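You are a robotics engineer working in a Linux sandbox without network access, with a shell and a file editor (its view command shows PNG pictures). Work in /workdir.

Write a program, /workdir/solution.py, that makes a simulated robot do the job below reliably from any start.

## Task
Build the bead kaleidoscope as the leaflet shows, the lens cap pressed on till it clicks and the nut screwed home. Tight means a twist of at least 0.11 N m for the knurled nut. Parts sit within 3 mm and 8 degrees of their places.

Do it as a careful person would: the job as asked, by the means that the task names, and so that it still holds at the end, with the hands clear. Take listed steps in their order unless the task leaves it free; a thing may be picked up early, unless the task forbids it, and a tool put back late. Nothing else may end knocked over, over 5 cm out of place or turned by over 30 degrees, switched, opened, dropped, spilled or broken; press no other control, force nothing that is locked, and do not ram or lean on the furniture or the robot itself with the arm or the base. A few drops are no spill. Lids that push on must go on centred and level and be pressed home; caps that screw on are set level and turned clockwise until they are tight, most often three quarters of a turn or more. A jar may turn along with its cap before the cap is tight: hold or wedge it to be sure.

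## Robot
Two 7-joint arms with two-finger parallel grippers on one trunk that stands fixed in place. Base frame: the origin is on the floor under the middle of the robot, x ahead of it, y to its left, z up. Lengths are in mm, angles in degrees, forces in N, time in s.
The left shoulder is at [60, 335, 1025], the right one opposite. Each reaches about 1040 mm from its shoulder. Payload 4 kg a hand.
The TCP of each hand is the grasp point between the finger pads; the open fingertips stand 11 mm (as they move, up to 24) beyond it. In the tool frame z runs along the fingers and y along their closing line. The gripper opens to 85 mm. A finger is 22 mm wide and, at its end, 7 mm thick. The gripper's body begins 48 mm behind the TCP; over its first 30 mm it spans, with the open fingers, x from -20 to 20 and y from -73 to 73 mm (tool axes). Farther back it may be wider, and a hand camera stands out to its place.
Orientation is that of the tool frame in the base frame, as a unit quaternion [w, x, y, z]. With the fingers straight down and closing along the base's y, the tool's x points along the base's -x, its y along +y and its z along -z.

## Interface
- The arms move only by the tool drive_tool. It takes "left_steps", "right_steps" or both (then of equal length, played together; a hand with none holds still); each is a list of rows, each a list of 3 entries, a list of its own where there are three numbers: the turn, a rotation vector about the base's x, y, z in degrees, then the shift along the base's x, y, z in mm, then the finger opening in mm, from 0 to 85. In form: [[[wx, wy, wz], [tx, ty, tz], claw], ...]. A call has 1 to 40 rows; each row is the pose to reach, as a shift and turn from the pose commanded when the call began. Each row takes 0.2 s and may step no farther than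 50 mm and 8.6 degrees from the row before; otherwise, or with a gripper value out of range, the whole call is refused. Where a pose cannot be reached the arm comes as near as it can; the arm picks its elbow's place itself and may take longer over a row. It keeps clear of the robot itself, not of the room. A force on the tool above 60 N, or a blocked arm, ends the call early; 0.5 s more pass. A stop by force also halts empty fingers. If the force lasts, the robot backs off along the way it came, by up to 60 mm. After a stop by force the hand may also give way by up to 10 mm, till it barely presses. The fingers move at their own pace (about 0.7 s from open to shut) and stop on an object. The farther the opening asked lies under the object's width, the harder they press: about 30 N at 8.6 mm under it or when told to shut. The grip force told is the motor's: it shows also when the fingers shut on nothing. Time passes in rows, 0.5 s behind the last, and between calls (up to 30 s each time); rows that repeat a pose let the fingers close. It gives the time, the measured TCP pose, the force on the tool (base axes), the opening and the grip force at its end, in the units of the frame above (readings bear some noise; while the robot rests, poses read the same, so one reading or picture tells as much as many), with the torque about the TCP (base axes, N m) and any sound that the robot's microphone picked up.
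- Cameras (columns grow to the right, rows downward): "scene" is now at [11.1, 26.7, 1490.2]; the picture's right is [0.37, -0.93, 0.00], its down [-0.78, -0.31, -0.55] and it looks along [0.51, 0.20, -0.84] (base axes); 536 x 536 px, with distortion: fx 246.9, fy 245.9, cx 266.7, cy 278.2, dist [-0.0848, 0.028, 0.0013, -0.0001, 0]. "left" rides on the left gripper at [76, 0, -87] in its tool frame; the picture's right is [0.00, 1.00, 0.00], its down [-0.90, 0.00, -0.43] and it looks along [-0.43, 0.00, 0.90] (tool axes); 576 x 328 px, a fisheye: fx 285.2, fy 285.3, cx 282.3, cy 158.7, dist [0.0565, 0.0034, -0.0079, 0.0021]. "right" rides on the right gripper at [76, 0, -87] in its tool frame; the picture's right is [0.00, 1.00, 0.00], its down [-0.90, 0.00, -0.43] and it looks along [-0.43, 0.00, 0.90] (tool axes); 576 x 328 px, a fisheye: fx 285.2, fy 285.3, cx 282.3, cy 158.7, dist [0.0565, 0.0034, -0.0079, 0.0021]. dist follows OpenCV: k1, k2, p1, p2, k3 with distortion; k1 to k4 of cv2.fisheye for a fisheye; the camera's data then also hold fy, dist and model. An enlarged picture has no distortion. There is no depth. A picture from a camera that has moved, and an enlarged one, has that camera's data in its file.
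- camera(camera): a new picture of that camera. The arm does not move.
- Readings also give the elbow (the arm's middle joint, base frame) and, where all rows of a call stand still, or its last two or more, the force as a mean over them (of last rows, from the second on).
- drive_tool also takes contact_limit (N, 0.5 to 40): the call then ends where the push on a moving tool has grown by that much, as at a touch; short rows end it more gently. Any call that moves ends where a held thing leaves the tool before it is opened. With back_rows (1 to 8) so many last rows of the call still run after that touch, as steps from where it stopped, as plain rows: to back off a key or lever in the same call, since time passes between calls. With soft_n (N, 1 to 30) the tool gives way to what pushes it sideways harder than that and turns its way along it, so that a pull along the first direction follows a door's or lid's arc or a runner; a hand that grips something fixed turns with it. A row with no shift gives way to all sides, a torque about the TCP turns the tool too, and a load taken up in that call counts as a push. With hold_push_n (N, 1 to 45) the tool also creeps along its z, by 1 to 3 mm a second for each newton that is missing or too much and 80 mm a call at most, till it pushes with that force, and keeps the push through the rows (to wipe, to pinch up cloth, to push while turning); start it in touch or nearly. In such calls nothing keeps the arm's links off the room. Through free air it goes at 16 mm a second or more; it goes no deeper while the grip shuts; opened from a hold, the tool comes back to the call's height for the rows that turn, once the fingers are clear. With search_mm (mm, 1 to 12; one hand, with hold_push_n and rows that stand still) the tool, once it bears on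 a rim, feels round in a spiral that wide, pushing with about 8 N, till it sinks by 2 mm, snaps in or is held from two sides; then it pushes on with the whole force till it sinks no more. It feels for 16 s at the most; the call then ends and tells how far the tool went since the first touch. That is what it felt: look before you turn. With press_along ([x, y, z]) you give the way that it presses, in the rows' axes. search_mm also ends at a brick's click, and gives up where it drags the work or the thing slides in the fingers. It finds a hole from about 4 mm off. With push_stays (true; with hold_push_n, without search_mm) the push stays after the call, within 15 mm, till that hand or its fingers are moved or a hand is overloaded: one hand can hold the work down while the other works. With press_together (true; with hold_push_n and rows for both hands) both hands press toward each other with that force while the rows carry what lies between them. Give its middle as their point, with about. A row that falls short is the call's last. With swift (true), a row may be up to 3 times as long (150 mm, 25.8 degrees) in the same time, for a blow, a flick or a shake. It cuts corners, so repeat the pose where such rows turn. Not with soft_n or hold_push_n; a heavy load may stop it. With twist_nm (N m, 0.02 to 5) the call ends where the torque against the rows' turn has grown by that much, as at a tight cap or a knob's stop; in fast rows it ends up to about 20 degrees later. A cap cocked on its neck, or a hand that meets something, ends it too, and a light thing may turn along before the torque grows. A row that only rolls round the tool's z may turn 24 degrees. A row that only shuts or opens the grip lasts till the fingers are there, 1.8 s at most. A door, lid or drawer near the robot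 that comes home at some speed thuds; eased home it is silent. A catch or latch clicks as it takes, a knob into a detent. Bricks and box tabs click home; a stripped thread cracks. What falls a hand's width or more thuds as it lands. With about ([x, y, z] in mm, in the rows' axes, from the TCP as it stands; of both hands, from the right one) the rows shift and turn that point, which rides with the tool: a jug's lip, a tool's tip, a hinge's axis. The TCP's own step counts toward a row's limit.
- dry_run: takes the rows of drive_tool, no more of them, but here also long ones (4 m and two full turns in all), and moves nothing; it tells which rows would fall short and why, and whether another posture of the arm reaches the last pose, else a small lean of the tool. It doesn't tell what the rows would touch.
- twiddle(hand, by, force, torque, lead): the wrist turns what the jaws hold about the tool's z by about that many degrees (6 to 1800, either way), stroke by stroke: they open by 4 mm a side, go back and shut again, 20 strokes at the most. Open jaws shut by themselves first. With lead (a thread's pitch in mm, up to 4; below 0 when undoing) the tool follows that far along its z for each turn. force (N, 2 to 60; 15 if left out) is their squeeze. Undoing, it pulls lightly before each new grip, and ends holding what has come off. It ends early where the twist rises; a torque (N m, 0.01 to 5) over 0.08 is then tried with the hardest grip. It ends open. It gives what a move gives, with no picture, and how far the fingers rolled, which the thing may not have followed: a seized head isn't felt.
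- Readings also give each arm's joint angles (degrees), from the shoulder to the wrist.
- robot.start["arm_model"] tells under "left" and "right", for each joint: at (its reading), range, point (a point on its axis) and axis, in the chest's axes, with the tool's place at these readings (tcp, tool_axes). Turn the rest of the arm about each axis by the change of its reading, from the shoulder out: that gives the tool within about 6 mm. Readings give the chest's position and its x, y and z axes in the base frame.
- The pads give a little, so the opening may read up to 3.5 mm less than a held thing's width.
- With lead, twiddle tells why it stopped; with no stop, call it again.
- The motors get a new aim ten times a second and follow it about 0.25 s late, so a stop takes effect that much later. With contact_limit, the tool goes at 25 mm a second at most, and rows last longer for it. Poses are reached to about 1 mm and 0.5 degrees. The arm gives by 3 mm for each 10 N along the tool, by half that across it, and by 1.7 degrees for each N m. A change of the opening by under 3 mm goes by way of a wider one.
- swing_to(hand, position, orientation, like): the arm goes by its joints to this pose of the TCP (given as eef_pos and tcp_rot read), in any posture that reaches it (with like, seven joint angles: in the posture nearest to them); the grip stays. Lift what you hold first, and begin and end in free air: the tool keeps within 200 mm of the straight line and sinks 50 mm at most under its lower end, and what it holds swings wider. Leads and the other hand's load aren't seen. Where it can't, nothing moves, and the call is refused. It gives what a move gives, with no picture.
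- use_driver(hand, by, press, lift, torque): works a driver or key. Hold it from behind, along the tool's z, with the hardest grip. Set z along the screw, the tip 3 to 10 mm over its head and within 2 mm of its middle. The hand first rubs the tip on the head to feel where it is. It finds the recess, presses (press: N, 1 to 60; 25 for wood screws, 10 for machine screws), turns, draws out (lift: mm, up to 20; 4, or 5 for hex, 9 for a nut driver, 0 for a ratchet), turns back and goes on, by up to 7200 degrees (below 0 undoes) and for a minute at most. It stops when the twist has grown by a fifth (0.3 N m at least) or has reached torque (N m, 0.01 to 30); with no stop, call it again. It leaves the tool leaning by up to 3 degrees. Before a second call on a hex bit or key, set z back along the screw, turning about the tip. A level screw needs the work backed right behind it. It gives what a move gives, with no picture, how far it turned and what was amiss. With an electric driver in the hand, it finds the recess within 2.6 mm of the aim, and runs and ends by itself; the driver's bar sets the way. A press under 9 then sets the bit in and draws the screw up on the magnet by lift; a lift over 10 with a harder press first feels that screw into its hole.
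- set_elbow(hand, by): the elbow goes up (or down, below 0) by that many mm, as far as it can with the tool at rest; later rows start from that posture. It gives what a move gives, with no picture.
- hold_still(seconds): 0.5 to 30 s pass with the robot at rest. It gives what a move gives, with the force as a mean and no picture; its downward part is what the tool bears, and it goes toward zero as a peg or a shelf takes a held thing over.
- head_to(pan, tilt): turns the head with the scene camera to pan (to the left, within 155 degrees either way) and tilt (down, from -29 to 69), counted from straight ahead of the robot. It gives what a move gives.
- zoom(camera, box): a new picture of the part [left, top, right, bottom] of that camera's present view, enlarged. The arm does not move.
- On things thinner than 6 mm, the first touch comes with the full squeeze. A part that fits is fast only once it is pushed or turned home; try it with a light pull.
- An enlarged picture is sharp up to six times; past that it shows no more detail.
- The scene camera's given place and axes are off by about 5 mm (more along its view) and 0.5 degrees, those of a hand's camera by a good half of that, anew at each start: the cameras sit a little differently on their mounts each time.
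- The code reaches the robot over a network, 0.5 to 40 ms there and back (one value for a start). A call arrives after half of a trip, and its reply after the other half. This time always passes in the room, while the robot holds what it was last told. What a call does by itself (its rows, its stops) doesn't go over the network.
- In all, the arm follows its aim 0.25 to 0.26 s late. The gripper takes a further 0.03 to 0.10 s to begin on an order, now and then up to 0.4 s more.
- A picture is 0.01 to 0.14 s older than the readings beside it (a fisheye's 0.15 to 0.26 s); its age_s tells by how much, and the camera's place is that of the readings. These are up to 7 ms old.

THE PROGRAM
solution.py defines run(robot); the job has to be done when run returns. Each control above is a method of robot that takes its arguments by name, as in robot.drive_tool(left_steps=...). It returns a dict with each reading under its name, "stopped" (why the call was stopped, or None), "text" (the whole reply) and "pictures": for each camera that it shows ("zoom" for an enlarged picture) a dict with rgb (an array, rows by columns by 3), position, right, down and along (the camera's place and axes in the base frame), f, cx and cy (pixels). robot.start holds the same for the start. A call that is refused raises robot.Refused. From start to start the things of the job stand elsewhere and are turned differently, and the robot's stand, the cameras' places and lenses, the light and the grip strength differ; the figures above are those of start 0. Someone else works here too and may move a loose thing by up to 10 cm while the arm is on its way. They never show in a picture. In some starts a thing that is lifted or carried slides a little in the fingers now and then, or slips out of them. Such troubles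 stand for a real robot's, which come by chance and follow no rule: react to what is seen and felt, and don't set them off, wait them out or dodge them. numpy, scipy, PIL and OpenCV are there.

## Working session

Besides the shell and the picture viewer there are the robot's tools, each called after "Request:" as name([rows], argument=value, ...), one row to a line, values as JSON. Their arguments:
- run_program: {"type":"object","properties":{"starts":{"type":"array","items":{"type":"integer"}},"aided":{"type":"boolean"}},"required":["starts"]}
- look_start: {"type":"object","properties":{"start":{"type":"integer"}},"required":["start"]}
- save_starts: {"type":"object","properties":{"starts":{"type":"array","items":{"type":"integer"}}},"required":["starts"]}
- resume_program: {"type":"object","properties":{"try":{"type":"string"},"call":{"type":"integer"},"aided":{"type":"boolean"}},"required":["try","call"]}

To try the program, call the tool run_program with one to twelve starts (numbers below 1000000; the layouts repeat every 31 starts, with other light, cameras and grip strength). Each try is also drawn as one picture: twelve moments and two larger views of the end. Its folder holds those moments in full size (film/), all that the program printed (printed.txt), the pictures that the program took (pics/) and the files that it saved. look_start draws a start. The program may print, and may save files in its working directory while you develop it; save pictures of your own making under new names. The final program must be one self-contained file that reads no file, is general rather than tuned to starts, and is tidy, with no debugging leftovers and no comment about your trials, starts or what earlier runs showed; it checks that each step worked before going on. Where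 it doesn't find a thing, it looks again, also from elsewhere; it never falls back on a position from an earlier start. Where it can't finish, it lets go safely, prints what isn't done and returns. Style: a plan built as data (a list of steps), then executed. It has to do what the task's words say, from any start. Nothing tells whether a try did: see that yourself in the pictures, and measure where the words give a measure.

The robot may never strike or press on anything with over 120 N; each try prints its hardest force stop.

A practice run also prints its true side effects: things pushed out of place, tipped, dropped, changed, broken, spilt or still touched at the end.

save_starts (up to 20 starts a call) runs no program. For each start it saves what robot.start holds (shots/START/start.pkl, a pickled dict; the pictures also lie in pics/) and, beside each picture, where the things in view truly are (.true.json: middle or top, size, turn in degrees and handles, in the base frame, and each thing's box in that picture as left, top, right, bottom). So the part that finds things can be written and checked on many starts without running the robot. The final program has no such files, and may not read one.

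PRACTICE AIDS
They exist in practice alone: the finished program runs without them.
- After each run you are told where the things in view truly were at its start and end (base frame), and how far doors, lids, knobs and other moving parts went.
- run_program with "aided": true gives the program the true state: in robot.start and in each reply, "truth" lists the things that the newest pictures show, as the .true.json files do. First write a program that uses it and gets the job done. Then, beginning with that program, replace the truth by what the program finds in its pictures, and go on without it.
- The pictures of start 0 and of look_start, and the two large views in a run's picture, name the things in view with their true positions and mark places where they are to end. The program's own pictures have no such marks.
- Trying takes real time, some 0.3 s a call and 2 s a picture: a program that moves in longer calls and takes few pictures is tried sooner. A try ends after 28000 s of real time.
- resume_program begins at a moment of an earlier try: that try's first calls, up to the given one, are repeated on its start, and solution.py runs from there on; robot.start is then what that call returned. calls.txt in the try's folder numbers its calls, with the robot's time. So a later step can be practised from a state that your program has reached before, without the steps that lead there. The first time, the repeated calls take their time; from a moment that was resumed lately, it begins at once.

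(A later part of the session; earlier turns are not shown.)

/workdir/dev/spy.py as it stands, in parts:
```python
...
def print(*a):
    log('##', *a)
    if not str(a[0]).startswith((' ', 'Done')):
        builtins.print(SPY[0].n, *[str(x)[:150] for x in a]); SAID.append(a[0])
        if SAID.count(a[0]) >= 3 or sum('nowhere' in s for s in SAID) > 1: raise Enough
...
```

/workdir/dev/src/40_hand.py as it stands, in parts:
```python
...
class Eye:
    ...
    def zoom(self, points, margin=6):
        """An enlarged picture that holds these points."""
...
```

View /workdir/runs/038_start22/film.png

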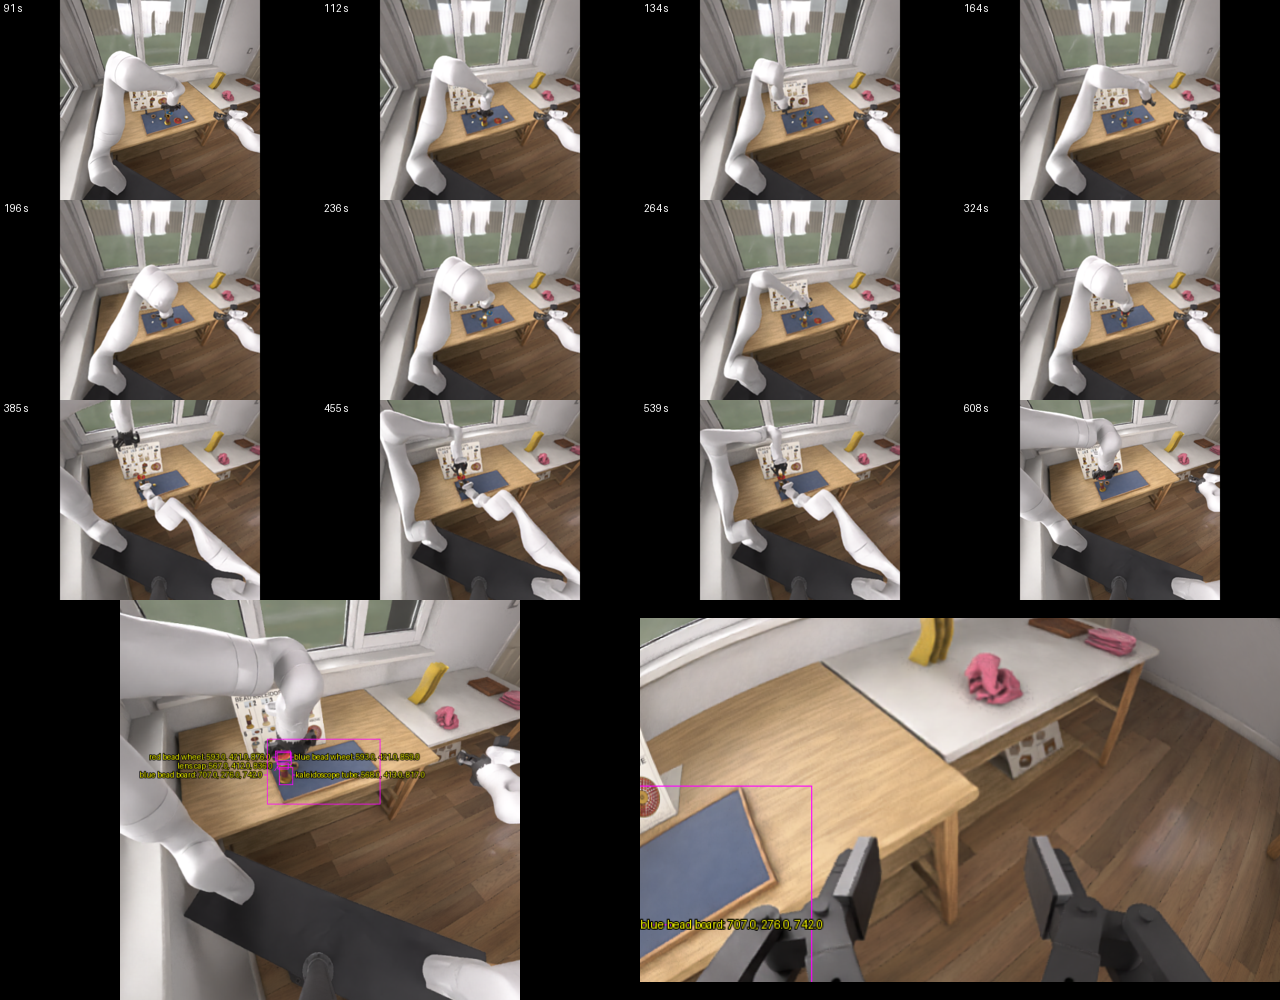

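Request:
run_program(starts=[108,109,110,111,112,113,114,115,116,117,118,119])

```text
start 108: the program ran to its end; ended at 429 s after 211 calls; force stops 0; side effects: none; picture: runs/039_start108/film.png
truly, at the start (base frame, mm): kaleidoscope tube middle [633.0, 333.0, 817.0], turned 32.0 degrees; mirror prism middle [564.0, 392.0, 778.0], turned -179.0 degrees; spacer collar middle [562.0, 269.0, 746.0], turned -33.0 degrees; blue bead wheel middle [866.0, 233.0, 747.0], turned -137.0 degrees; red bead wheel middle [757.0, 192.0, 747.0], turned -20.0 degrees; lens cap middle [718.0, 365.0, 745.0], turned -69.0 degrees; knurled nut middle [490.0, 279.0, 737.0], turned 171.0 degrees; blue bead board middle [672.0, 311.0, 742.0], turned -45.0 degrees
truly, at the end (base frame, mm): kaleidoscope tube middle [650.0, 281.0, 817.0], turned 19.0 degrees; mirror prism middle [645.0, 280.0, 798.0], turned 174.0 degrees; spacer collar middle [676.0, 290.0, 844.0], turned -54.0 degrees; blue bead wheel middle [676.0, 290.0, 859.0], turned -103.0 degrees; red bead wheel middle [676.0, 290.0, 876.0], turned -16.0 degrees; lens cap middle [649.0, 281.0, 836.0], turned -32.0 degrees; knurled nut middle [675.0, 290.0, 893.0], turned -103.0 degrees; blue bead board middle [672.0, 311.0, 742.0], turned -45.0 degrees
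Done: find the board and the parts
Done: stand the tube within easy reach
Done: slide the mirror prism into the tube
Done: set the lens cap on the tube
Done: press the lens cap on till it clicks
Done: put the spacer collar on the axle
Done: put the blue wheel on the axle
Done: put the red wheel on the axle
Done: start the knurled nut on its thread
Done: screw the knurled nut home
Done: take both hands away
Finished. The nut was tightened with 0.19 N m.

start 109: the program ran to its end; ended at 463 s after 229 calls; force stops 0; side effects: none; picture: runs/039_start109/film.png
truly, at the start (base frame, mm): kaleidoscope tube middle [640.0, 406.0, 817.0], turned -59.0 degrees; mirror prism middle [610.0, 532.0, 778.0], turned 13.0 degrees; spacer collar middle [535.0, 552.0, 746.0], turned -61.0 degrees; blue bead wheel middle [829.0, 253.0, 747.0], turned 141.0 degrees; red bead wheel middle [655.0, 264.0, 747.0], turned -29.0 degrees; lens cap middle [533.0, 376.0, 745.0], turned -179.0 degrees; knurled nut middle [487.0, 333.0, 746.0], turned -149.0 degrees
truly, at the end (base frame, mm): kaleidoscope tube middle [650.0, 383.0, 817.0], turned 35.0 degrees; mirror prism middle [652.0, 383.0, 798.0], turned 11.0 degrees; spacer collar middle [671.0, 398.0, 844.0], turned -16.0 degrees; blue bead wheel middle [671.0, 399.0, 859.0], turned -170.0 degrees; red bead wheel middle [671.0, 399.0, 876.0], turned 14.0 degrees; lens cap middle [648.0, 382.0, 836.0], turned -144.0 degrees; knurled nut middle [671.0, 398.0, 893.0], turned -64.0 degrees; blue bead board middle [637.0, 346.0, 742.0], turned -45.0 degrees
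Done: find the board and the parts
Done: stand the tube within easy reach
Done: slide the mirror prism into the tube
Done: set the lens cap on the tube
Done: press the lens cap on till it clicks
Done: put the spacer collar on the axle
Done: put the blue wheel on the axle
Done: put the red wheel on the axle
Done: start the knurled nut on its thread
Done: screw the knurled nut home
Done: take both hands away
Finished. The nut was tightened with 0.18 N m.

start 110: the program ran to its end; ended at 496 s after 241 calls; force stops 0; side effects: none; picture: runs/039_start110/film.png
truly, at the start (base frame, mm): kaleidoscope tube middle [561.0, 330.0, 817.0], turned 49.0 degrees; mirror prism middle [864.0, 237.0, 778.0], turned 141.0 degrees; spacer collar middle [541.0, 515.0, 746.0], turned 97.0 degrees; blue bead wheel middle [743.0, 136.0, 747.0], turned -170.0 degrees; red bead wheel middle [632.0, 269.0, 747.0], turned -48.0 degrees; lens cap middle [479.0, 398.0, 745.0], turned -148.0 degrees; knurled nut middle [772.0, 278.0, 746.0], turned -122.0 degrees
truly, at the end (base frame, mm): kaleidoscope tube middle [593.0, 388.0, 817.0], turned 35.0 degrees; mirror prism middle [588.0, 385.0, 798.0], turned -171.0 degrees; spacer collar middle [615.0, 403.0, 844.0], turned 162.0 degrees; blue bead wheel middle [615.0, 403.0, 859.0], turned -157.0 degrees; red bead wheel middle [615.0, 403.0, 876.0], turned -2.0 degrees; lens cap middle [592.0, 387.0, 836.0], turned -93.0 degrees; knurled nut middle [615.0, 404.0, 893.0], turned 23.0 degrees; blue bead board middle [662.0, 322.0, 742.0], turned -45.0 degrees
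Done: find the board and the parts
Done: stand the tube within easy reach
Done: slide the mirror prism into the tube
Done: set the lens cap on the tube
Done: press the lens cap on till it clicks
Done: put the spacer collar on the axle
put the blue wheel on the axle: the blue wheel is not where it was seen
Done: put the blue wheel on the axle
Done: put the red wheel on the axle
Done: start the knurled nut on its thread
Done: screw the knurled nut home
Done: take both hands away
Finished. The nut was tightened with 0.19 N m.

start 111: the program ran to its end; ended at 509 s after 262 calls; force stops 0; side effects: none; picture: runs/039_start111/film.png
truly, at the start (base frame, mm): kaleidoscope tube middle [639.0, 271.0, 817.0], turned -65.0 degrees; mirror prism middle [473.0, 355.0, 778.0], turned -165.0 degrees; spacer collar middle [736.0, 407.0, 746.0], turned 3.0 degrees; blue bead wheel middle [872.0, 235.0, 747.0], turned 106.0 degrees; red bead wheel middle [711.0, 198.0, 747.0], turned -119.0 degrees; lens cap middle [585.0, 475.0, 745.0], turned 129.0 degrees; knurled nut middle [794.0, 342.0, 746.0], turned 119.0 degrees; blue bead board middle [682.0, 303.0, 742.0], turned -43.0 degrees
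truly, at the end (base frame, mm): kaleidoscope tube middle [619.0, 310.0, 817.0], turned 34.0 degrees; mirror prism middle [614.0, 308.0, 798.0], turned -177.0 degrees; spacer collar middle [641.0, 325.0, 844.0], turned -6.0 degrees; blue bead wheel middle [641.0, 325.0, 859.0], turned 148.0 degrees; red bead wheel middle [641.0, 325.0, 876.0], turned -88.0 degrees; lens cap middle [618.0, 309.0, 836.0], turned 170.0 degrees; knurled nut middle [641.0, 325.0, 893.0], turned 104.0 degrees; blue bead board middle [682.0, 303.0, 742.0], turned -43.0 degrees
Done: find the board and the parts
Done: stand the tube within easy reach
Done: slide the mirror prism into the tube
Done: set the lens cap on the tube
Done: press the lens cap on till it clicks
Done: put the spacer collar on the axle
Done: put the blue wheel on the axle
Done: put the red wheel on the axle
Done: start the knurled nut on its thread
Done: screw the knurled nut home
Done: take both hands away
Finished. The nut was tightened with 0.17 N m.

start 112: the program ran to its end; ended at 472 s after 236 calls; force stops 0; side effects: none; picture: runs/039_start112/film.png
truly, at the start (base frame, mm): kaleidoscope tube middle [680.0, 402.0, 817.0], turned 30.0 degrees; mirror prism middle [579.0, 378.0, 778.0], turned -179.0 degrees; spacer collar middle [543.0, 290.0, 746.0], turned -150.0 degrees; blue bead wheel middle [752.0, 124.0, 747.0], turned 99.0 degrees; red bead wheel middle [737.0, 313.0, 747.0], turned 125.0 degrees; lens cap middle [641.0, 267.0, 745.0], turned -52.0 degrees; knurled nut middle [518.0, 390.0, 746.0], turned 86.0 degrees; kaleidoscope leaflet middle [776.0, 592.0, 863.0], turned -44.0 degrees
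truly, at the end (base frame, mm): kaleidoscope tube middle [563.0, 472.0, 817.0], turned 42.0 degrees; mirror prism middle [558.0, 471.0, 798.0], turned -169.0 degrees; spacer collar middle [583.0, 491.0, 844.0], turned -149.0 degrees; blue bead wheel middle [582.0, 491.0, 859.0], turned 120.0 degrees; red bead wheel middle [582.0, 490.0, 876.0], turned 166.0 degrees; lens cap middle [562.0, 471.0, 836.0], turned 0.0 degrees; knurled nut middle [583.0, 490.0, 893.0], turned -139.0 degrees; blue bead board middle [672.0, 311.0, 742.0], turned -45.0 degrees
Done: find the board and the parts
Done: stand the tube within easy reach
Done: slide the mirror prism into the tube
Done: set the lens cap on the tube
Done: press the lens cap on till it clicks
Done: put the spacer collar on the axle
put the blue wheel on the axle: the blue wheel is not where it was seen
Done: put the blue wheel on the axle
Done: put the red wheel on the axle
Done: start the knurled nut on its thread
Done: screw the knurled nut home
Done: take both hands away
Finished. The nut was tightened with 0.17 N m.

start 113: the program ran to its end; ended at 506 s after 252 calls; force stops 0; side effects: none; picture: runs/039_start113/film.png
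truly, at the start (base frame, mm): kaleidoscope tube middle [689.0, 305.0, 817.0], turned 42.0 degrees; mirror prism middle [447.0, 572.0, 769.0], turned -164.0 degrees; spacer collar middle [595.0, 180.0, 737.0], turned -39.0 degrees; blue bead wheel middle [817.0, 276.0, 747.0], turned -176.0 degrees; red bead wheel middle [552.0, 344.0, 747.0], turned -77.0 degrees; lens cap middle [584.0, 524.0, 745.0], turned -105.0 degrees; knurled nut middle [710.0, 443.0, 746.0], turned -38.0 degrees
truly, at the end (base frame, mm): kaleidoscope tube middle [671.0, 271.0, 817.0], turned 40.0 degrees; mirror prism middle [668.0, 271.0, 798.0], turned 158.0 degrees; spacer collar middle [691.0, 289.0, 844.0], turned -38.0 degrees; blue bead wheel middle [691.0, 288.0, 859.0], turned -162.0 degrees; red bead wheel middle [691.0, 288.0, 876.0], turned -15.0 degrees; lens cap middle [670.0, 270.0, 836.0], turned -102.0 degrees; knurled nut middle [691.0, 288.0, 893.0], turned -171.0 degrees; blue bead board middle [672.0, 320.0, 742.0], turned -44.0 degrees
Done: find the board and the parts
Done: stand the tube within easy reach
Done: slide the mirror prism into the tube
set the lens cap on the tube: the lens cap is not where it was seen
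Done: set the lens cap on the tube
Done: press the lens cap on till it clicks
Done: put the spacer collar on the axle
Done: put the blue wheel on the axle
put the red wheel on the axle: the left hand did not get through (stopped in row 7 (left hand): the held thing left the tool; the commanded pose is now the measured one)
Done: put the red wheel on the axle
Done: start the knurled nut on its thread
Done: screw the knurled nut home
Done: take both hands away
Finished. The nut was tightened with 0.16 N m.

start 114: the program ran to its end; ended at 483 s after 252 calls; force stops 0; side effects: none; picture: runs/039_start114/film.png
truly, at the start (base frame, mm): kaleidoscope tube middle [665.0, 321.0, 817.0], turned -69.0 degrees; mirror prism middle [586.0, 194.0, 769.0], turned 89.0 degrees; spacer collar middle [727.0, 407.0, 746.0], turned -46.0 degrees; blue bead wheel middle [826.0, 248.0, 747.0], turned -68.0 degrees; red bead wheel middle [712.0, 176.0, 747.0], turned -153.0 degrees; lens cap middle [577.0, 507.0, 745.0], turned -102.0 degrees; knurled nut middle [522.0, 311.0, 746.0], turned 146.0 degrees; blue bead board middle [671.0, 319.0, 742.0], turned -46.0 degrees
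truly, at the end (base frame, mm): kaleidoscope tube middle [652.0, 320.0, 817.0], turned 24.0 degrees; mirror prism middle [650.0, 323.0, 798.0], turned 111.0 degrees; spacer collar middle [676.0, 331.0, 844.0], turned -43.0 degrees; blue bead wheel middle [676.0, 331.0, 859.0], turned -43.0 degrees; red bead wheel middle [676.0, 331.0, 876.0], turned -118.0 degrees; lens cap middle [650.0, 319.0, 836.0], turned -97.0 degrees; knurled nut middle [676.0, 331.0, 893.0], turned -82.0 degrees; blue bead board middle [671.0, 319.0, 742.0], turned -46.0 degrees
Done: find the board and the parts
Done: stand the tube within easy reach
Done: slide the mirror prism into the tube
Done: set the lens cap on the tube
Done: press the lens cap on till it clicks
Done: put the spacer collar on the axle
put the blue wheel on the axle: the left hand did not get through (stopped in row 7 (left hand): the held thing left the tool; the commanded pose is now the measured one)
Done: put the blue wheel on the axle
Done: put the red wheel on the axle
Done: start the knurled nut on its thread
Done: screw the knurled nut home
Done: take both hands away
Finished. The nut was tightened with 0.16 N m.

start 115: the program ran to its end; ended at 559 s after 265 calls; force stops 0; side effects: none; picture: runs/039_start115/film.png
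truly, at the start (base frame, mm): kaleidoscope tube middle [523.0, 550.0, 808.0], turned -136.0 degrees; mirror prism middle [654.0, 482.0, 778.0], turned -124.0 degrees; spacer collar middle [588.0, 378.0, 746.0], turned 146.0 degrees; blue bead wheel middle [775.0, 281.0, 747.0], turned -135.0 degrees; red bead wheel middle [711.0, 169.0, 747.0], turned -39.0 degrees; lens cap middle [786.0, 105.0, 745.0], turned -38.0 degrees; knurled nut middle [653.0, 327.0, 746.0], turned -31.0 degrees
truly, at the end (base frame, mm): kaleidoscope tube middle [571.0, 411.0, 817.0], turned 17.0 degrees; mirror prism middle [566.0, 408.0, 798.0], turned -134.0 degrees; spacer collar middle [596.0, 418.0, 844.0], turned 165.0 degrees; blue bead wheel middle [596.0, 418.0, 859.0], turned -87.0 degrees; red bead wheel middle [597.0, 418.0, 876.0], turned -31.0 degrees; lens cap middle [569.0, 411.0, 836.0], turned 44.0 degrees; knurled nut middle [596.0, 419.0, 893.0], turned 1.0 degrees; blue bead board middle [707.0, 276.0, 742.0], turned -45.0 degrees
Done: find the board and the parts
Done: stand the tube within easy reach
Done: slide the mirror prism into the tube
set the lens cap on the tube: the lens cap is not where it was seen
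Done: set the lens cap on the tube
Done: press the lens cap on till it clicks
Done: put the spacer collar on the axle
Done: put the blue wheel on the axle
Done: put the red wheel on the axle
Done: start the knurled nut on its thread
Done: screw the knurled nut home
Done: take both hands away
Finished. The nut was tightened with 0.18 N m.

start 116: the program ran to its end; ended at 488 s after 233 calls; force stops 0; side effects: none; picture: runs/039_start116/film.png
truly, at the start (base frame, mm): kaleidoscope tube middle [590.0, 332.0, 817.0], turned 99.0 degrees; mirror prism middle [473.0, 557.0, 769.0], turned -25.0 degrees; spacer collar middle [460.0, 385.0, 746.0], turned -72.0 degrees; blue bead wheel middle [824.0, 253.0, 747.0], turned -87.0 degrees; red bead wheel middle [758.0, 127.0, 747.0], turned -31.0 degrees; lens cap middle [590.0, 524.0, 745.0], turned 140.0 degrees; knurled nut middle [653.0, 132.0, 740.0], turned 19.0 degrees; kaleidoscope leaflet middle [823.0, 552.0, 863.0], turned -40.0 degrees; blue bead board middle [672.0, 311.0, 742.0], turned -45.0 degrees
truly, at the end (base frame, mm): kaleidoscope tube middle [594.0, 338.0, 817.0], turned 25.0 degrees; mirror prism middle [596.0, 337.0, 798.0], turned -4.0 degrees; spacer collar middle [617.0, 349.0, 844.0], turned -89.0 degrees; blue bead wheel middle [617.0, 349.0, 859.0], turned -50.0 degrees; red bead wheel middle [618.0, 350.0, 876.0], turned 15.0 degrees; lens cap middle [592.0, 337.0, 836.0], turned 164.0 degrees; knurled nut middle [618.0, 349.0, 893.0], turned 115.0 degrees; blue bead board middle [672.0, 311.0, 742.0], turned -45.0 degrees
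Done: find the board and the parts
Done: stand the tube within easy reach
Done: slide the mirror prism into the tube
Done: set the lens cap on the tube
Done: press the lens cap on till it clicks
Done: put the spacer collar on the axle
Done: put the blue wheel on the axle
Done: put the red wheel on the axle
Done: start the knurled nut on its thread
Done: screw the knurled nut home
Done: take both hands away
Finished. The nut was tightened with 0.18 N m.

start 117: the program ran to its end; ended at 489 s after 237 calls; force stops 0; side effects: none; picture: runs/039_start117/film.png
truly, at the start (base frame, mm): kaleidoscope tube middle [770.0, 299.0, 817.0], turned -175.0 degrees; mirror prism middle [744.0, 385.0, 778.0], turned -121.0 degrees; spacer collar middle [639.0, 385.0, 746.0], turned 3.0 degrees; blue bead wheel middle [870.0, 219.0, 747.0], turned -178.0 degrees; red bead wheel middle [751.0, 168.0, 747.0], turned 32.0 degrees; lens cap middle [585.0, 301.0, 745.0], turned -30.0 degrees; knurled nut middle [543.0, 230.0, 737.0], turned 58.0 degrees; blue bead board middle [672.0, 311.0, 742.0], turned -45.0 degrees; kaleidoscope leaflet middle [910.0, 466.0, 863.0], turned -42.0 degrees
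truly, at the end (base frame, mm): kaleidoscope tube middle [548.0, 430.0, 817.0], turned 42.0 degrees; mirror prism middle [546.0, 425.0, 798.0], turned -111.0 degrees; spacer collar middle [567.0, 448.0, 844.0], turned -46.0 degrees; blue bead wheel middle [567.0, 448.0, 859.0], turned -163.0 degrees; red bead wheel middle [567.0, 448.0, 876.0], turned 84.0 degrees; lens cap middle [547.0, 429.0, 836.0], turned 12.0 degrees; knurled nut middle [568.0, 448.0, 893.0], turned 67.0 degrees; blue bead board middle [672.0, 311.0, 742.0], turned -45.0 degrees
Done: find the board and the parts
Done: stand the tube within easy reach
Done: slide the mirror prism into the tube
Done: set the lens cap on the tube
Done: press the lens cap on till it clicks
Done: put the spacer collar on the axle
put the blue wheel on the axle: the blue wheel is not where it was seen
Done: put the blue wheel on the axle
Done: put the red wheel on the axle
Done: start the knurled nut on its thread
Done: screw the knurled nut home
Done: take both hands away
Finished. The nut was tightened with 0.20 N m.

start 118: the program ran to its end; ended at 282 s after 131 calls; force stops 0; side effects: none; picture: runs/039_start118/film.png
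truly, at the start (base frame, mm): kaleidoscope tube middle [674.0, 389.0, 817.0], turned -134.0 degrees; mirror prism middle [396.0, 508.0, 735.0], turned -88.0 degrees; spacer collar middle [558.0, 400.0, 746.0], turned 8.0 degrees; blue bead wheel middle [800.0, 234.0, 747.0], turned -47.0 degrees; red bead wheel middle [647.0, 242.0, 747.0], turned 126.0 degrees; lens cap middle [596.0, 357.0, 745.0], turned -40.0 degrees; knurled nut middle [524.0, 311.0, 746.0], turned -153.0 degrees; blue bead board middle [634.0, 333.0, 742.0], turned -47.0 degrees
truly, at the end (base frame, mm): kaleidoscope tube middle [519.0, 475.0, 817.0], turned 39.0 degrees; mirror prism middle [397.0, 507.0, 735.0], turned -89.0 degrees; spacer collar middle [558.0, 400.0, 746.0], turned 8.0 degrees; blue bead wheel middle [800.0, 234.0, 747.0], turned -47.0 degrees; red bead wheel middle [647.0, 242.0, 747.0], turned 126.0 degrees; lens cap middle [596.0, 357.0, 745.0], turned -40.0 degrees; knurled nut middle [524.0, 311.0, 746.0], turned -153.0 degrees; blue bead board middle [634.0, 333.0, 742.0], turned -47.0 degrees
Done: find the board and the parts
Done: stand the tube within easy reach
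slide the mirror prism into the tube: the left hand did not get through (stopped in row 4 (left hand): the held thing left the tool; the commanded pose is now the measured one)
slide the mirror prism into the tube: the left hand did not get through (stopped in row 4 (left hand): the held thing left the tool; the commanded pose is now the measured one)
slide the mirror prism into the tube: the left hand did not get through (stopped in row 4 (left hand): the held thing left the tool; the commanded pose is now the measured one)
slide the mirror prism into the tube: the left hand did not get through (stopped in row 4 (left hand): the held thing left the tool; the commanded pose is now the measured one)
slide the mirror prism into the tube: the left hand did not get through (stopped in row 4 (left hand): the held thing left the tool; the commanded pose is now the measured one)
Not done: slide the mirror prism into the tube; set the lens cap on the tube; press the lens cap on till it clicks; put the spacer collar on the axle; put the blue wheel on the axle; put the red wheel on the axle; start the knurled nut on its thread; screw the knurled nut home; take both hands away

start 119: the program ran to its end; ended at 484 s after 234 calls; force stops 0; side effects: none; picture: runs/039_start119/film.png
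truly, at the start (base frame, mm): kaleidoscope tube middle [719.0, 391.0, 817.0], turned 10.0 degrees; mirror prism middle [594.0, 309.0, 778.0], turned -36.0 degrees; spacer collar middle [587.0, 200.0, 737.0], turned 90.0 degrees; blue bead wheel middle [790.0, 309.0, 747.0], turned 144.0 degrees; red bead wheel middle [757.0, 143.0, 747.0], turned -164.0 degrees; lens cap middle [700.0, 235.0, 745.0], turned 169.0 degrees; knurled nut middle [464.0, 301.0, 737.0], turned -40.0 degrees
truly, at the end (base frame, mm): kaleidoscope tube middle [561.0, 423.0, 817.0], turned 37.0 degrees; mirror prism middle [565.0, 423.0, 798.0], turned 6.0 degrees; spacer collar middle [583.0, 439.0, 844.0], turned 113.0 degrees; blue bead wheel middle [582.0, 439.0, 859.0], turned -178.0 degrees; red bead wheel middle [583.0, 439.0, 876.0], turned -106.0 degrees; lens cap middle [560.0, 422.0, 838.0], turned 172.0 degrees; knurled nut middle [583.0, 439.0, 893.0], turned 10.0 degrees; blue bead board middle [672.0, 311.0, 742.0], turned -45.0 degrees
Done: find the board and the parts
Done: stand the tube within easy reach
Done: slide the mirror prism into the tube
set the lens cap on the tube: the lens cap is not where it was seen
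Done: set the lens cap on the tube
Done: press the lens cap on till it clicks
Done: put the spacer collar on the axle
Done: put the blue wheel on the axle
Done: put the red wheel on the axle
Done: start the knurled nut on its thread
Done: screw the knurled nut home
Done: take both hands away
Finished. The nut was tightened with 0.17 N m.
```

```bash
cd /workdir; md5sum solution.py dev/final_B.py; awk '{printf "%s:%s:%s  ", $1,$2,substr($4,1,2)}' runs/039_start118/calls.txt; echo; ls runs/039_start118/pics | grep png | tr '\n' ' '; echo; cat runs/029_start25/printed.txt
```

```text
b2266fff9532ef156618051e3aef9fa4  solution.py
b2266fff9532ef156618051e3aef9fa4  dev/final_B.py
1:9.4:sw  2:10.3:dr  3:15.6:sw  4:16.5:dr  5:17.5:dr  6:17.5:zo  7:19.4:dr  8:19.5:zo  9:21.2:dr  10:21.3:zo  11:23.0:dr  12:23.0:zo  13:37.1:dr  14:37.1:zo  15:41.7:dr  16:41.7:zo  17:50.1:dr  18:50.2:zo  19:52.8:dr  20:57.9:dr  21:58.9:dr  22:58.9:zo  23:60.0:dr  24:66.1:dr  25:67.5:dr  26:68.8:dr  27:70.0:dr  28:77.8:dr  29:79.3:dr  30:82.1:dr  31:83.2:dr  32:84.8:dr  33:86.7:dr  34:86.7:zo  35:89.3:dr  36:89.4:zo  37:97.2:dr  38:103.6:dr  39:103.6:zo  40:104.9:dr  41:107.5:dr  42:108.6:dr  43:110.1:dr  44:111.2:dr  45:113.4:dr  46:116.5:dr  47:116.6:zo  48:118.1:dr  49:118.1:zo  50:120.2:dr  51:120.2:zo  52:122.3:dr  53:122.3:zo  54:126.6:dr  55:126.6:zo  56:135.7:dr  57:142.1:dr  58:142.1:zo  59:143.3:dr  60:145.9:dr  61:147.2:dr  62:148.6:dr  63:149.8:dr  64:151.9:dr  65:155.0:dr  66:155.1:zo  67:156.8:dr  68:156.8:zo  69:158.8:dr  70:158.8:zo  71:161.0:dr  72:161.0:zo  73:165.8:dr  74:165.9:zo  75:174.6:dr  76:181.0:dr  77:181.0:zo  78:182.1:dr  79:184.7:dr  80:186.0:dr  81:187.3:dr  82:188.5:dr  83:190.6:dr  84:193.7:dr  85:199.2:sw  86:200.2:dr  87:200.2:zo  88:201.8:dr  89:201.8:zo  90:203.7:dr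  91:203.7:zo  92:205.7:dr  93:205.8:zo  94:209.3:dr  95:209.3:zo  96:216.1:dr  97:222.5:dr  98:222.5:zo  99:223.7:dr  100:226.2:dr  101:227.6:dr  102:229.0:dr  103:230.2:dr  104:232.3:dr  105:235.4:dr  106:237.8:sw  107:238.7:dr  108:238.7:zo  109:240.3:dr  110:240.3:zo  111:242.2:dr  112:242.2:zo  113:244.3:dr  114:244.3:zo  115:249.4:dr  116:249.4:zo  117:257.7:dr  118:264.1:dr  119:264.1:zo  120:265.4:dr  121:267.9:dr  122:269.2:dr  123:270.7:dr  124:271.8:dr  125:273.9:dr  126:277.1:dr  127:279.4:sw  128:280.4:dr  129:280.4:zo  130:281.9:dr  131:281.9:zo  
000_left.png 000_right.png 000_scene.png 008_zoom.png 010_zoom.png 013_zoom.png 015_zoom.png 018_zoom.png 020_zoom.png 023_zoom.png 028_zoom.png 043_zoom.png 046_zoom.png 051_zoom.png 061_zoom.png 063_zoom.png 065_zoom.png 067_zoom.png 070_zoom.png 074_zoom.png 084_zoom.png 086_zoom.png 088_zoom.png 091_zoom.png 093_zoom.png 097_zoom.png 109_zoom.png 111_zoom.png 113_zoom.png 115_zoom.png 117_zoom.png 121_zoom.png 132_zoom.png 135_zoom.png 137_zoom.png 139_zoom.png 141_zoom.png 145_zoom.png 156_zoom.png 158_zoom.png 
Done: find the board and the parts
Done: stand the tube within easy reach
Done: slide the mirror prism into the tube
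Done: set the lens cap on the tube
Done: press the lens cap on till it clicks
Done: put the spacer collar on the axle
Done: put the blue wheel on the axle
Done: put the red wheel on the axle
Done: start the knurled nut on its thread
Done: screw the knurled nut home
Done: take both hands away
Finished. The nut was tightened with 0.18 N m.
```

View /workdir/runs/039_start118/film.png

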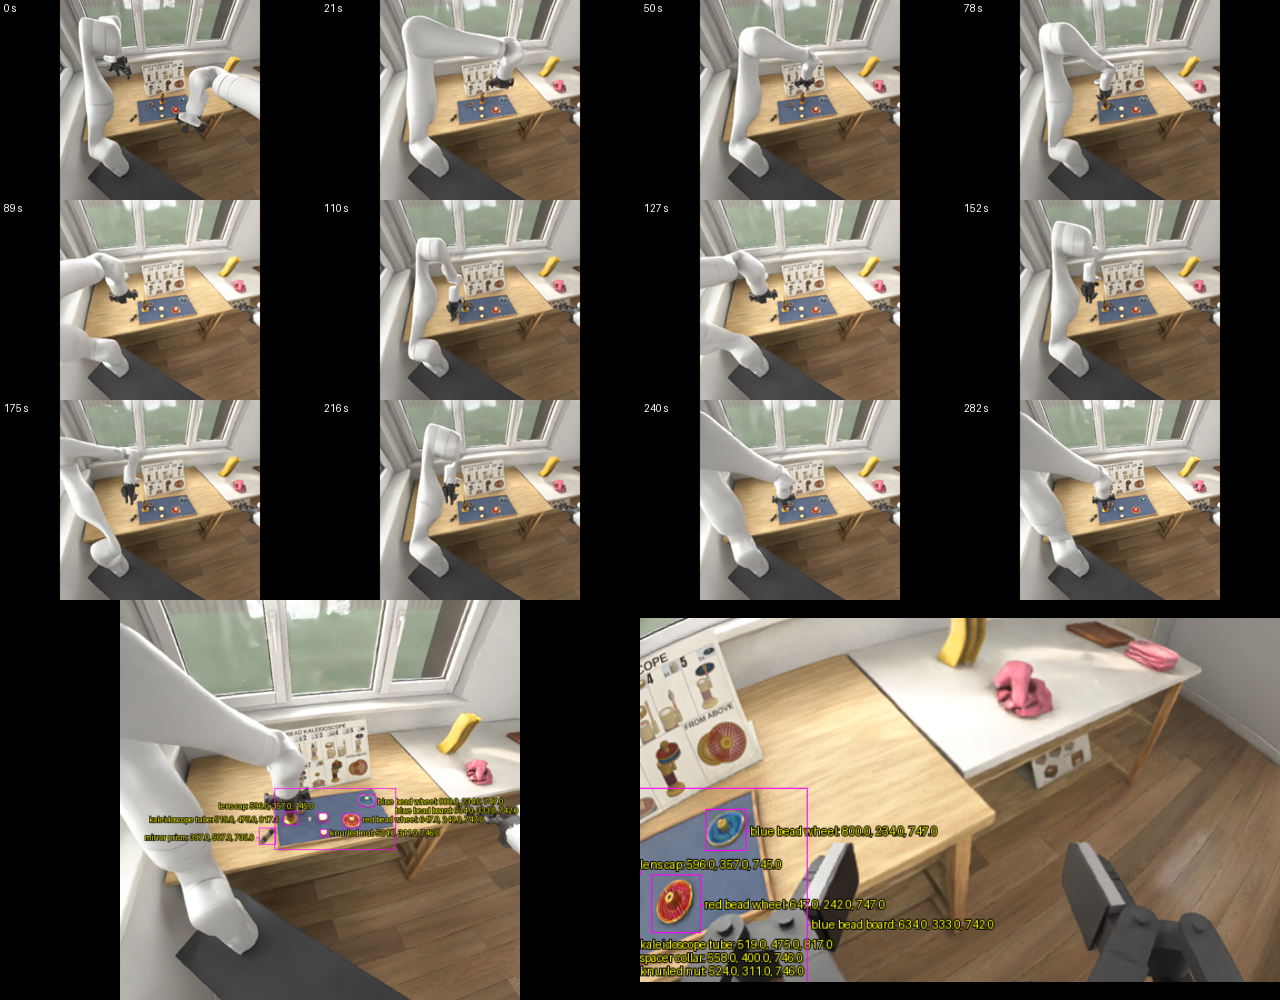

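```bash
cd /workdir && python3 - <<'EOF'
import cv2, numpy as np, glob
a = [cv2.resize(cv2.imread('runs/039_start118/pics/%s_zoom.png' % n), (400, 400)) for n in ('046', '051', '074', '097')]
fs = sorted(glob.glob('runs/029_start25/pics/*zoom.png'))[7:11]
b = [cv2.resize(cv2.imread(f), (400, 400)) for f in fs]
cv2.imwrite('dev/p118.png', np.vstack([np.hstack(a), np.hstack(b)])); print(fs)
EOF
awk 'NR>25 && NR<75{printf "%s:%s:%s  ", $1,$2,substr($4,1,2)}' runs/029_start25/calls.txt; echo; grep -l "prism#" runs/*/trace.txt | tr '\n' ' '; grep -h -B5 -A1 "TOOK mirror prism#" runs/*/trace.txt | grep -v view | cut -c1-150 | tail -40
cat > solution.py <<'EOF'
def run(robot):
    s = robot.start
    print({k: s.get(k) for k in ('t', 'stopped', 'left_eef_pos', 'left_tcp_rot', 'left_contact_force', 'left_gripper_width', 'left_grasp_force')})
    for row in ([[0,0,0],[0,0,0],10],):
        r = robot.drive_tool(left_steps=[row] * 2)
        print({k: r.get(k) for k in ('stopped', 'left_eef_pos', 'left_contact_force', 'left_gripper_width', 'left_grasp_force')})
    robot.zoom(camera='left', box=[200, 130, 370, 300])
EOF
```

```text
['runs/029_start25/pics/041_zoom.png', 'runs/029_start25/pics/044_zoom.png', 'runs/029_start25/pics/047_zoom.png', 'runs/029_start25/pics/052_zoom.png']
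26:67.7:dr  27:68.8:dr  28:70.3:dr  29:72.2:dr  30:72.2:zo  31:74.4:dr  32:74.4:zo  33:82.4:dr  34:82.4:zo  35:87.5:dr  36:87.5:zo  37:95.9:dr  38:102.2:dr  39:102.2:zo  40:103.7:dr  41:106.2:dr  42:107.5:dr  43:108.9:dr  44:110.2:dr  45:113.1:dr  46:114.7:dr  47:117.3:dr  48:118.4:dr  49:120.5:dr  50:123.2:dr  51:123.2:zo  52:131.4:dr  53:137.4:dr  54:137.4:zo  55:138.8:dr  56:141.3:dr  57:142.4:dr  58:143.7:dr  59:145.4:dr  60:150.0:dr  61:151.6:dr  62:154.8:dr  63:155.9:dr  64:158.6:dr  65:160.5:dr  66:165.5:dr  67:179.1:sw  68:180.0:dr  69:180.0:zo  70:185.3:dr  71:189.1:dr  72:189.1:zo  73:190.4:dr  74:192.8:dr  
runs/015_start3/trace.txt runs/016_start0/trace.txt runs/016_start3/trace.txt runs/021_start34/trace.txt runs/022_start34/trace.txt runs/025_start65/trace.txt --
421 1028 2392 close True mirror prism#1 [491.5 370.  739.2] 7 (err, ([ 0.5,  3. , 10.2]), , tilt, 90)
422 1030 2393  . l 2 [495.9, 370.9, 792.3] F [-0.8, -0.9, -0.3] Tz 0.0 w 36.5 0.1 j [-8 48 -3 87  2 63 -3]  
423 1032 2395  . l 10 (conta, 4) [494.6, 369.7, 765.0] F [-0.7, 0.0, 0.2] Tz 0.0 w 36.5 0.1 j [-7 50 -3 88  2 60 -3]  
424 1034 2397  . l 2 [494.7, 369.6, 765.8] F [0.3, 0.0, -0.5] Tz 0.01 w 20.1 29.6 j [-7 50 -3 88  2 60 -3]  
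425 1035 2398  . l 4 [494.6, 370.4, 776.3] F [0.0, 0.2, -0.7] Tz 0.01 w 20.1 29.7 j [-8 49 -3 88  2 61 -3]  
425 1035 2398 TOOK mirror prism#1 p-18 l0 t90 y7 [ 5.2  0.  26.2] w 20.1
426 1038 2404  . l 12 [494.2, 370.5, 944.6] F [-0.3, -0.1, 0.0] Tz -0.03 w 20.1 30.2 j [-8 36 -3 78  1 84 -2]  
--
 38   98  531 close True mirror prism#1 [453.4 434.1 744.6] 132 (err, ([ 3.4,  1.1, 15.6]), , tilt, 94)
 39  100  532  . l 2 [467.5, 419.2, 796.5] F [0.5, -0.1, 0.3] Tz -0.02 w 35.8 0.1 j [-11  35   2 111  -2  34  63]  
 40  102  534  . l 10 (conta, 4) [467.1, 418.1, 768.4] F [0.6, -1.0, 0.0] Tz -0.02 w 35.8 0.1 j [-11  39   2 112  -3  29  63]  
 41  104  537  . l 2 [467.2, 418.1, 768.3] F [0.6, -0.1, 0.2] Tz 0.02 w 17.1 22.5 j [-11  39   2 112  -3  29  63]  
 42  105  545  . l 4 [467.5, 419.6, 778.3] F [-0.5, 0.8, -0.3] Tz 0.03 w 17.1 22.1 j [-11  38   2 112  -2  31  63]  
 42  105  545 TOOK mirror prism#1 p0 l0 t0 y-49 [-21.2   0.   23.7] w 17.1
 43  106  547  . l 2 [466.6, 419.0, 780.6] F [0.4, 0.8, -1.4] Tz -0.01 w 17.1 21.6 j [-11  37   2 112  -2  31  63]  
--
 53  133  651 close True mirror prism#1 [494.8 361.6 740.1] 4 (err, ([ 0.8,  2.6, 11.1]), , tilt, 90)
 54  134  653  . l 2 [497.0, 361.6, 796.1] F [0.2, 0.5, 0.7] Tz 0.01 w 36.3 0.1 j [  4  48  13  88 -10  64   9]  
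 55  137  659  . l 10 (conta, 4) [499.5, 360.9, 767.0] F [-0.4, 0.3, 0.0] Tz 0.05 w 36.3 0.0 j [  3  51  13  88 -10  61   9]  
 56  138  662  . l 2 [499.6, 361.0, 767.0] F [0.3, -0.2, -0.8] Tz 0.01 w 18.7 30.4 j [  3  51  13  88 -10  61   9]  
 57  139  664  . l 4 [498.9, 362.6, 777.4] F [-1.5, 0.8, -0.5] Tz -0.02 w 18.7 31.2 j [  3  50  13  88 -10  62   9]  
 57  139  664 TOOK mirror prism#1 p-18 l0 t90 y3 [ 3.8  0.  27. ] w 18.7
 58  143  670  . l 13 [497.5, 362.1, 963.3] F [-0.2, 1.1, -0.2] Tz 0.05 w 18.7 30.8 j [ 4 35 14 76 -6 87  7]  
--
 34   80  297 close True mirror prism#1 [454.2 434.  744.1] 132 (err, ([ 4.2,  1. , 15.1]), , tilt, 94)
 35   82  299  . l 2 [467.2, 420.2, 794.0] F [0.1, 0.6, -0.4] Tz 0.04 w 35.9 0.1 j [-20  36 -11 111  12  34  50]  
 36   85  301  . l 10 (conta, 4) [466.0, 419.5, 766.6] F [0.2, 0.7, -0.4] Tz 0.01 w 35.9 0.0 j [-20  40 -10 112  13  30  49]  
 37   86  303  . l 2 [466.1, 419.4, 766.6] F [0.6, 0.1, 0.4] Tz 0.0 w 18.8 26.1 j [-20  40 -10 112  13  30  49]  
 38   88  311  . l 4 [466.3, 418.8, 777.0] F [0.1, 0.1, -0.9] Tz -0.02 w 18.8 26.3 j [-20  38 -10 112  12  31  49]  
 38   88  311 TOOK mirror prism#1 p0 l0 t0 y-48 [-18.7   0.   22.5] w 18.8
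 39   88  313  . l 2 [466.2, 418.9, 779.0] F [0.5, -0.5, -0.6] Tz -0.04 w 18.8 26.0 j [-20  38 -10 112  12  32  49]  
--
 55  124  530 close True mirror prism#1 [481.7 375.4 739.3] 169 (err, ([ 1.7,  2.4, 10.3]), , tilt, 90)
 56  125  531  . l 2 [485.9, 375.8, 793.7] F [0.3, 0.1, 0.1] Tz 0.01 w 36.4 0.0 j [ 10  47  21  91 -11  61  26]  
 57  128  537  . l 10 (conta, 4) [485.7, 375.0, 766.6] F [0.4, 0.7, 0.0] Tz -0.02 w 36.4 0.0 j [  9  50  20  92 -12  58  26]  
 58  129  539  . l 2 [485.6, 375.0, 766.5] F [0.0, -0.5, 0.2] Tz -0.02 w 19.6 27.5 j [  9  50  20  92 -12  58  26]  
 59  130  541  . l 4 [486.6, 375.6, 776.7] F [-0.7, 0.3, -0.5] Tz 0.02 w 19.6 27.2 j [  9  49  20  91 -11  59  26]  
 59  130  541 TOOK mirror prism#1 p-18 l0 t90 y-10 [ 4.6  0.  27.1] w 19.6
 60  132  544  . l 4 [485.6, 375.7, 814.2] F [-0.7, 0.0, 0.3] Tz 0.01 w 19.6 27.2 j [ 10  45  21  90 -10  64  25]  
```

View /workdir/dev/p118.png

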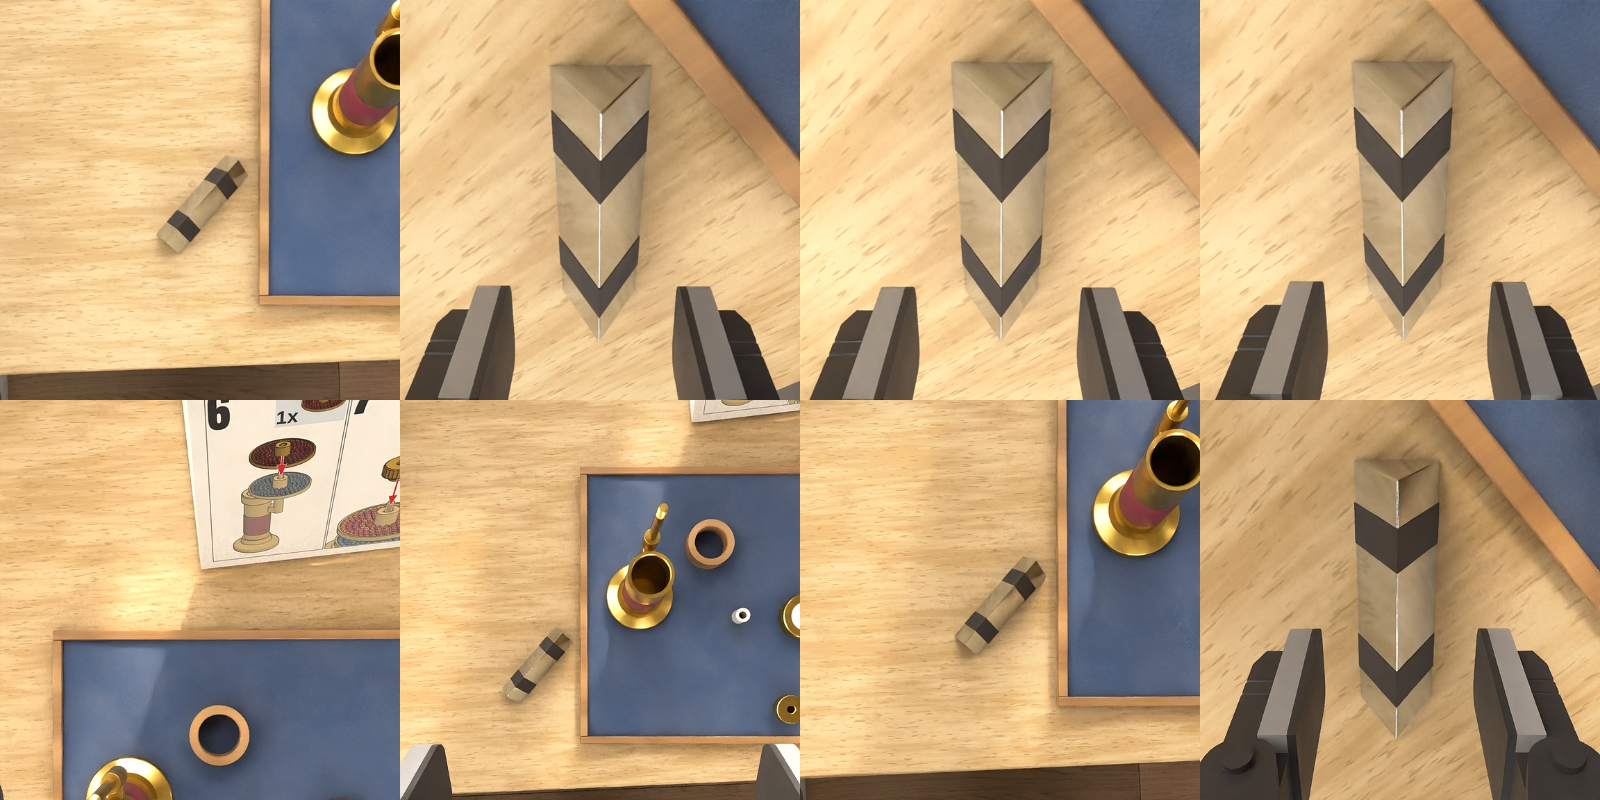

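Request:
resume_program(try="039_start118", call=41, aided=true)

```text
start 118: the program ran to its end; ended at 109 s after 2 calls; force stops 0; side effects: scope prism is still touched; picture: runs/040_start118/film.png
truly, at the start (base frame, mm): kaleidoscope tube middle [674.0, 389.0, 817.0], turned -134.0 degrees; mirror prism middle [396.0, 508.0, 735.0], turned -88.0 degrees; spacer collar middle [558.0, 400.0, 746.0], turned 8.0 degrees; blue bead wheel middle [800.0, 234.0, 747.0], turned -47.0 degrees; red bead wheel middle [647.0, 242.0, 747.0], turned 126.0 degrees; lens cap middle [596.0, 357.0, 745.0], turned -40.0 degrees; knurled nut middle [524.0, 311.0, 746.0], turned -153.0 degrees; blue bead board middle [634.0, 333.0, 742.0], turned -47.0 degrees
truly, at the end (base frame, mm): kaleidoscope tube middle [519.0, 475.0, 817.0], turned 39.0 degrees; mirror prism middle [396.0, 508.0, 735.0], turned -88.0 degrees; spacer collar middle [558.0, 400.0, 746.0], turned 8.0 degrees; blue bead wheel middle [800.0, 234.0, 747.0], turned -47.0 degrees; red bead wheel middle [647.0, 242.0, 747.0], turned 126.0 degrees; lens cap middle [596.0, 357.0, 745.0], turned -40.0 degrees; knurled nut middle [524.0, 311.0, 746.0], turned -153.0 degrees; blue bead board middle [634.0, 333.0, 742.0], turned -47.0 degrees
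{'t': 107.5, 'stopped': None, 'left_eef_pos': [400.0, 510.5, 757.2], 'left_tcp_rot': [0.003, 0.988, 0.013, -0.156], 'left_contact_force': [0.0, 0.3, -0.1], 'left_gripper_width': 36.2, 'left_grasp_force': 0.1}
{'stopped': None, 'left_eef_pos': [400.0, 510.6, 757.6], 'left_contact_force': [-0.4, 0.5, 0.6], 'left_gripper_width': 19.4, 'left_grasp_force': 27.0}
```

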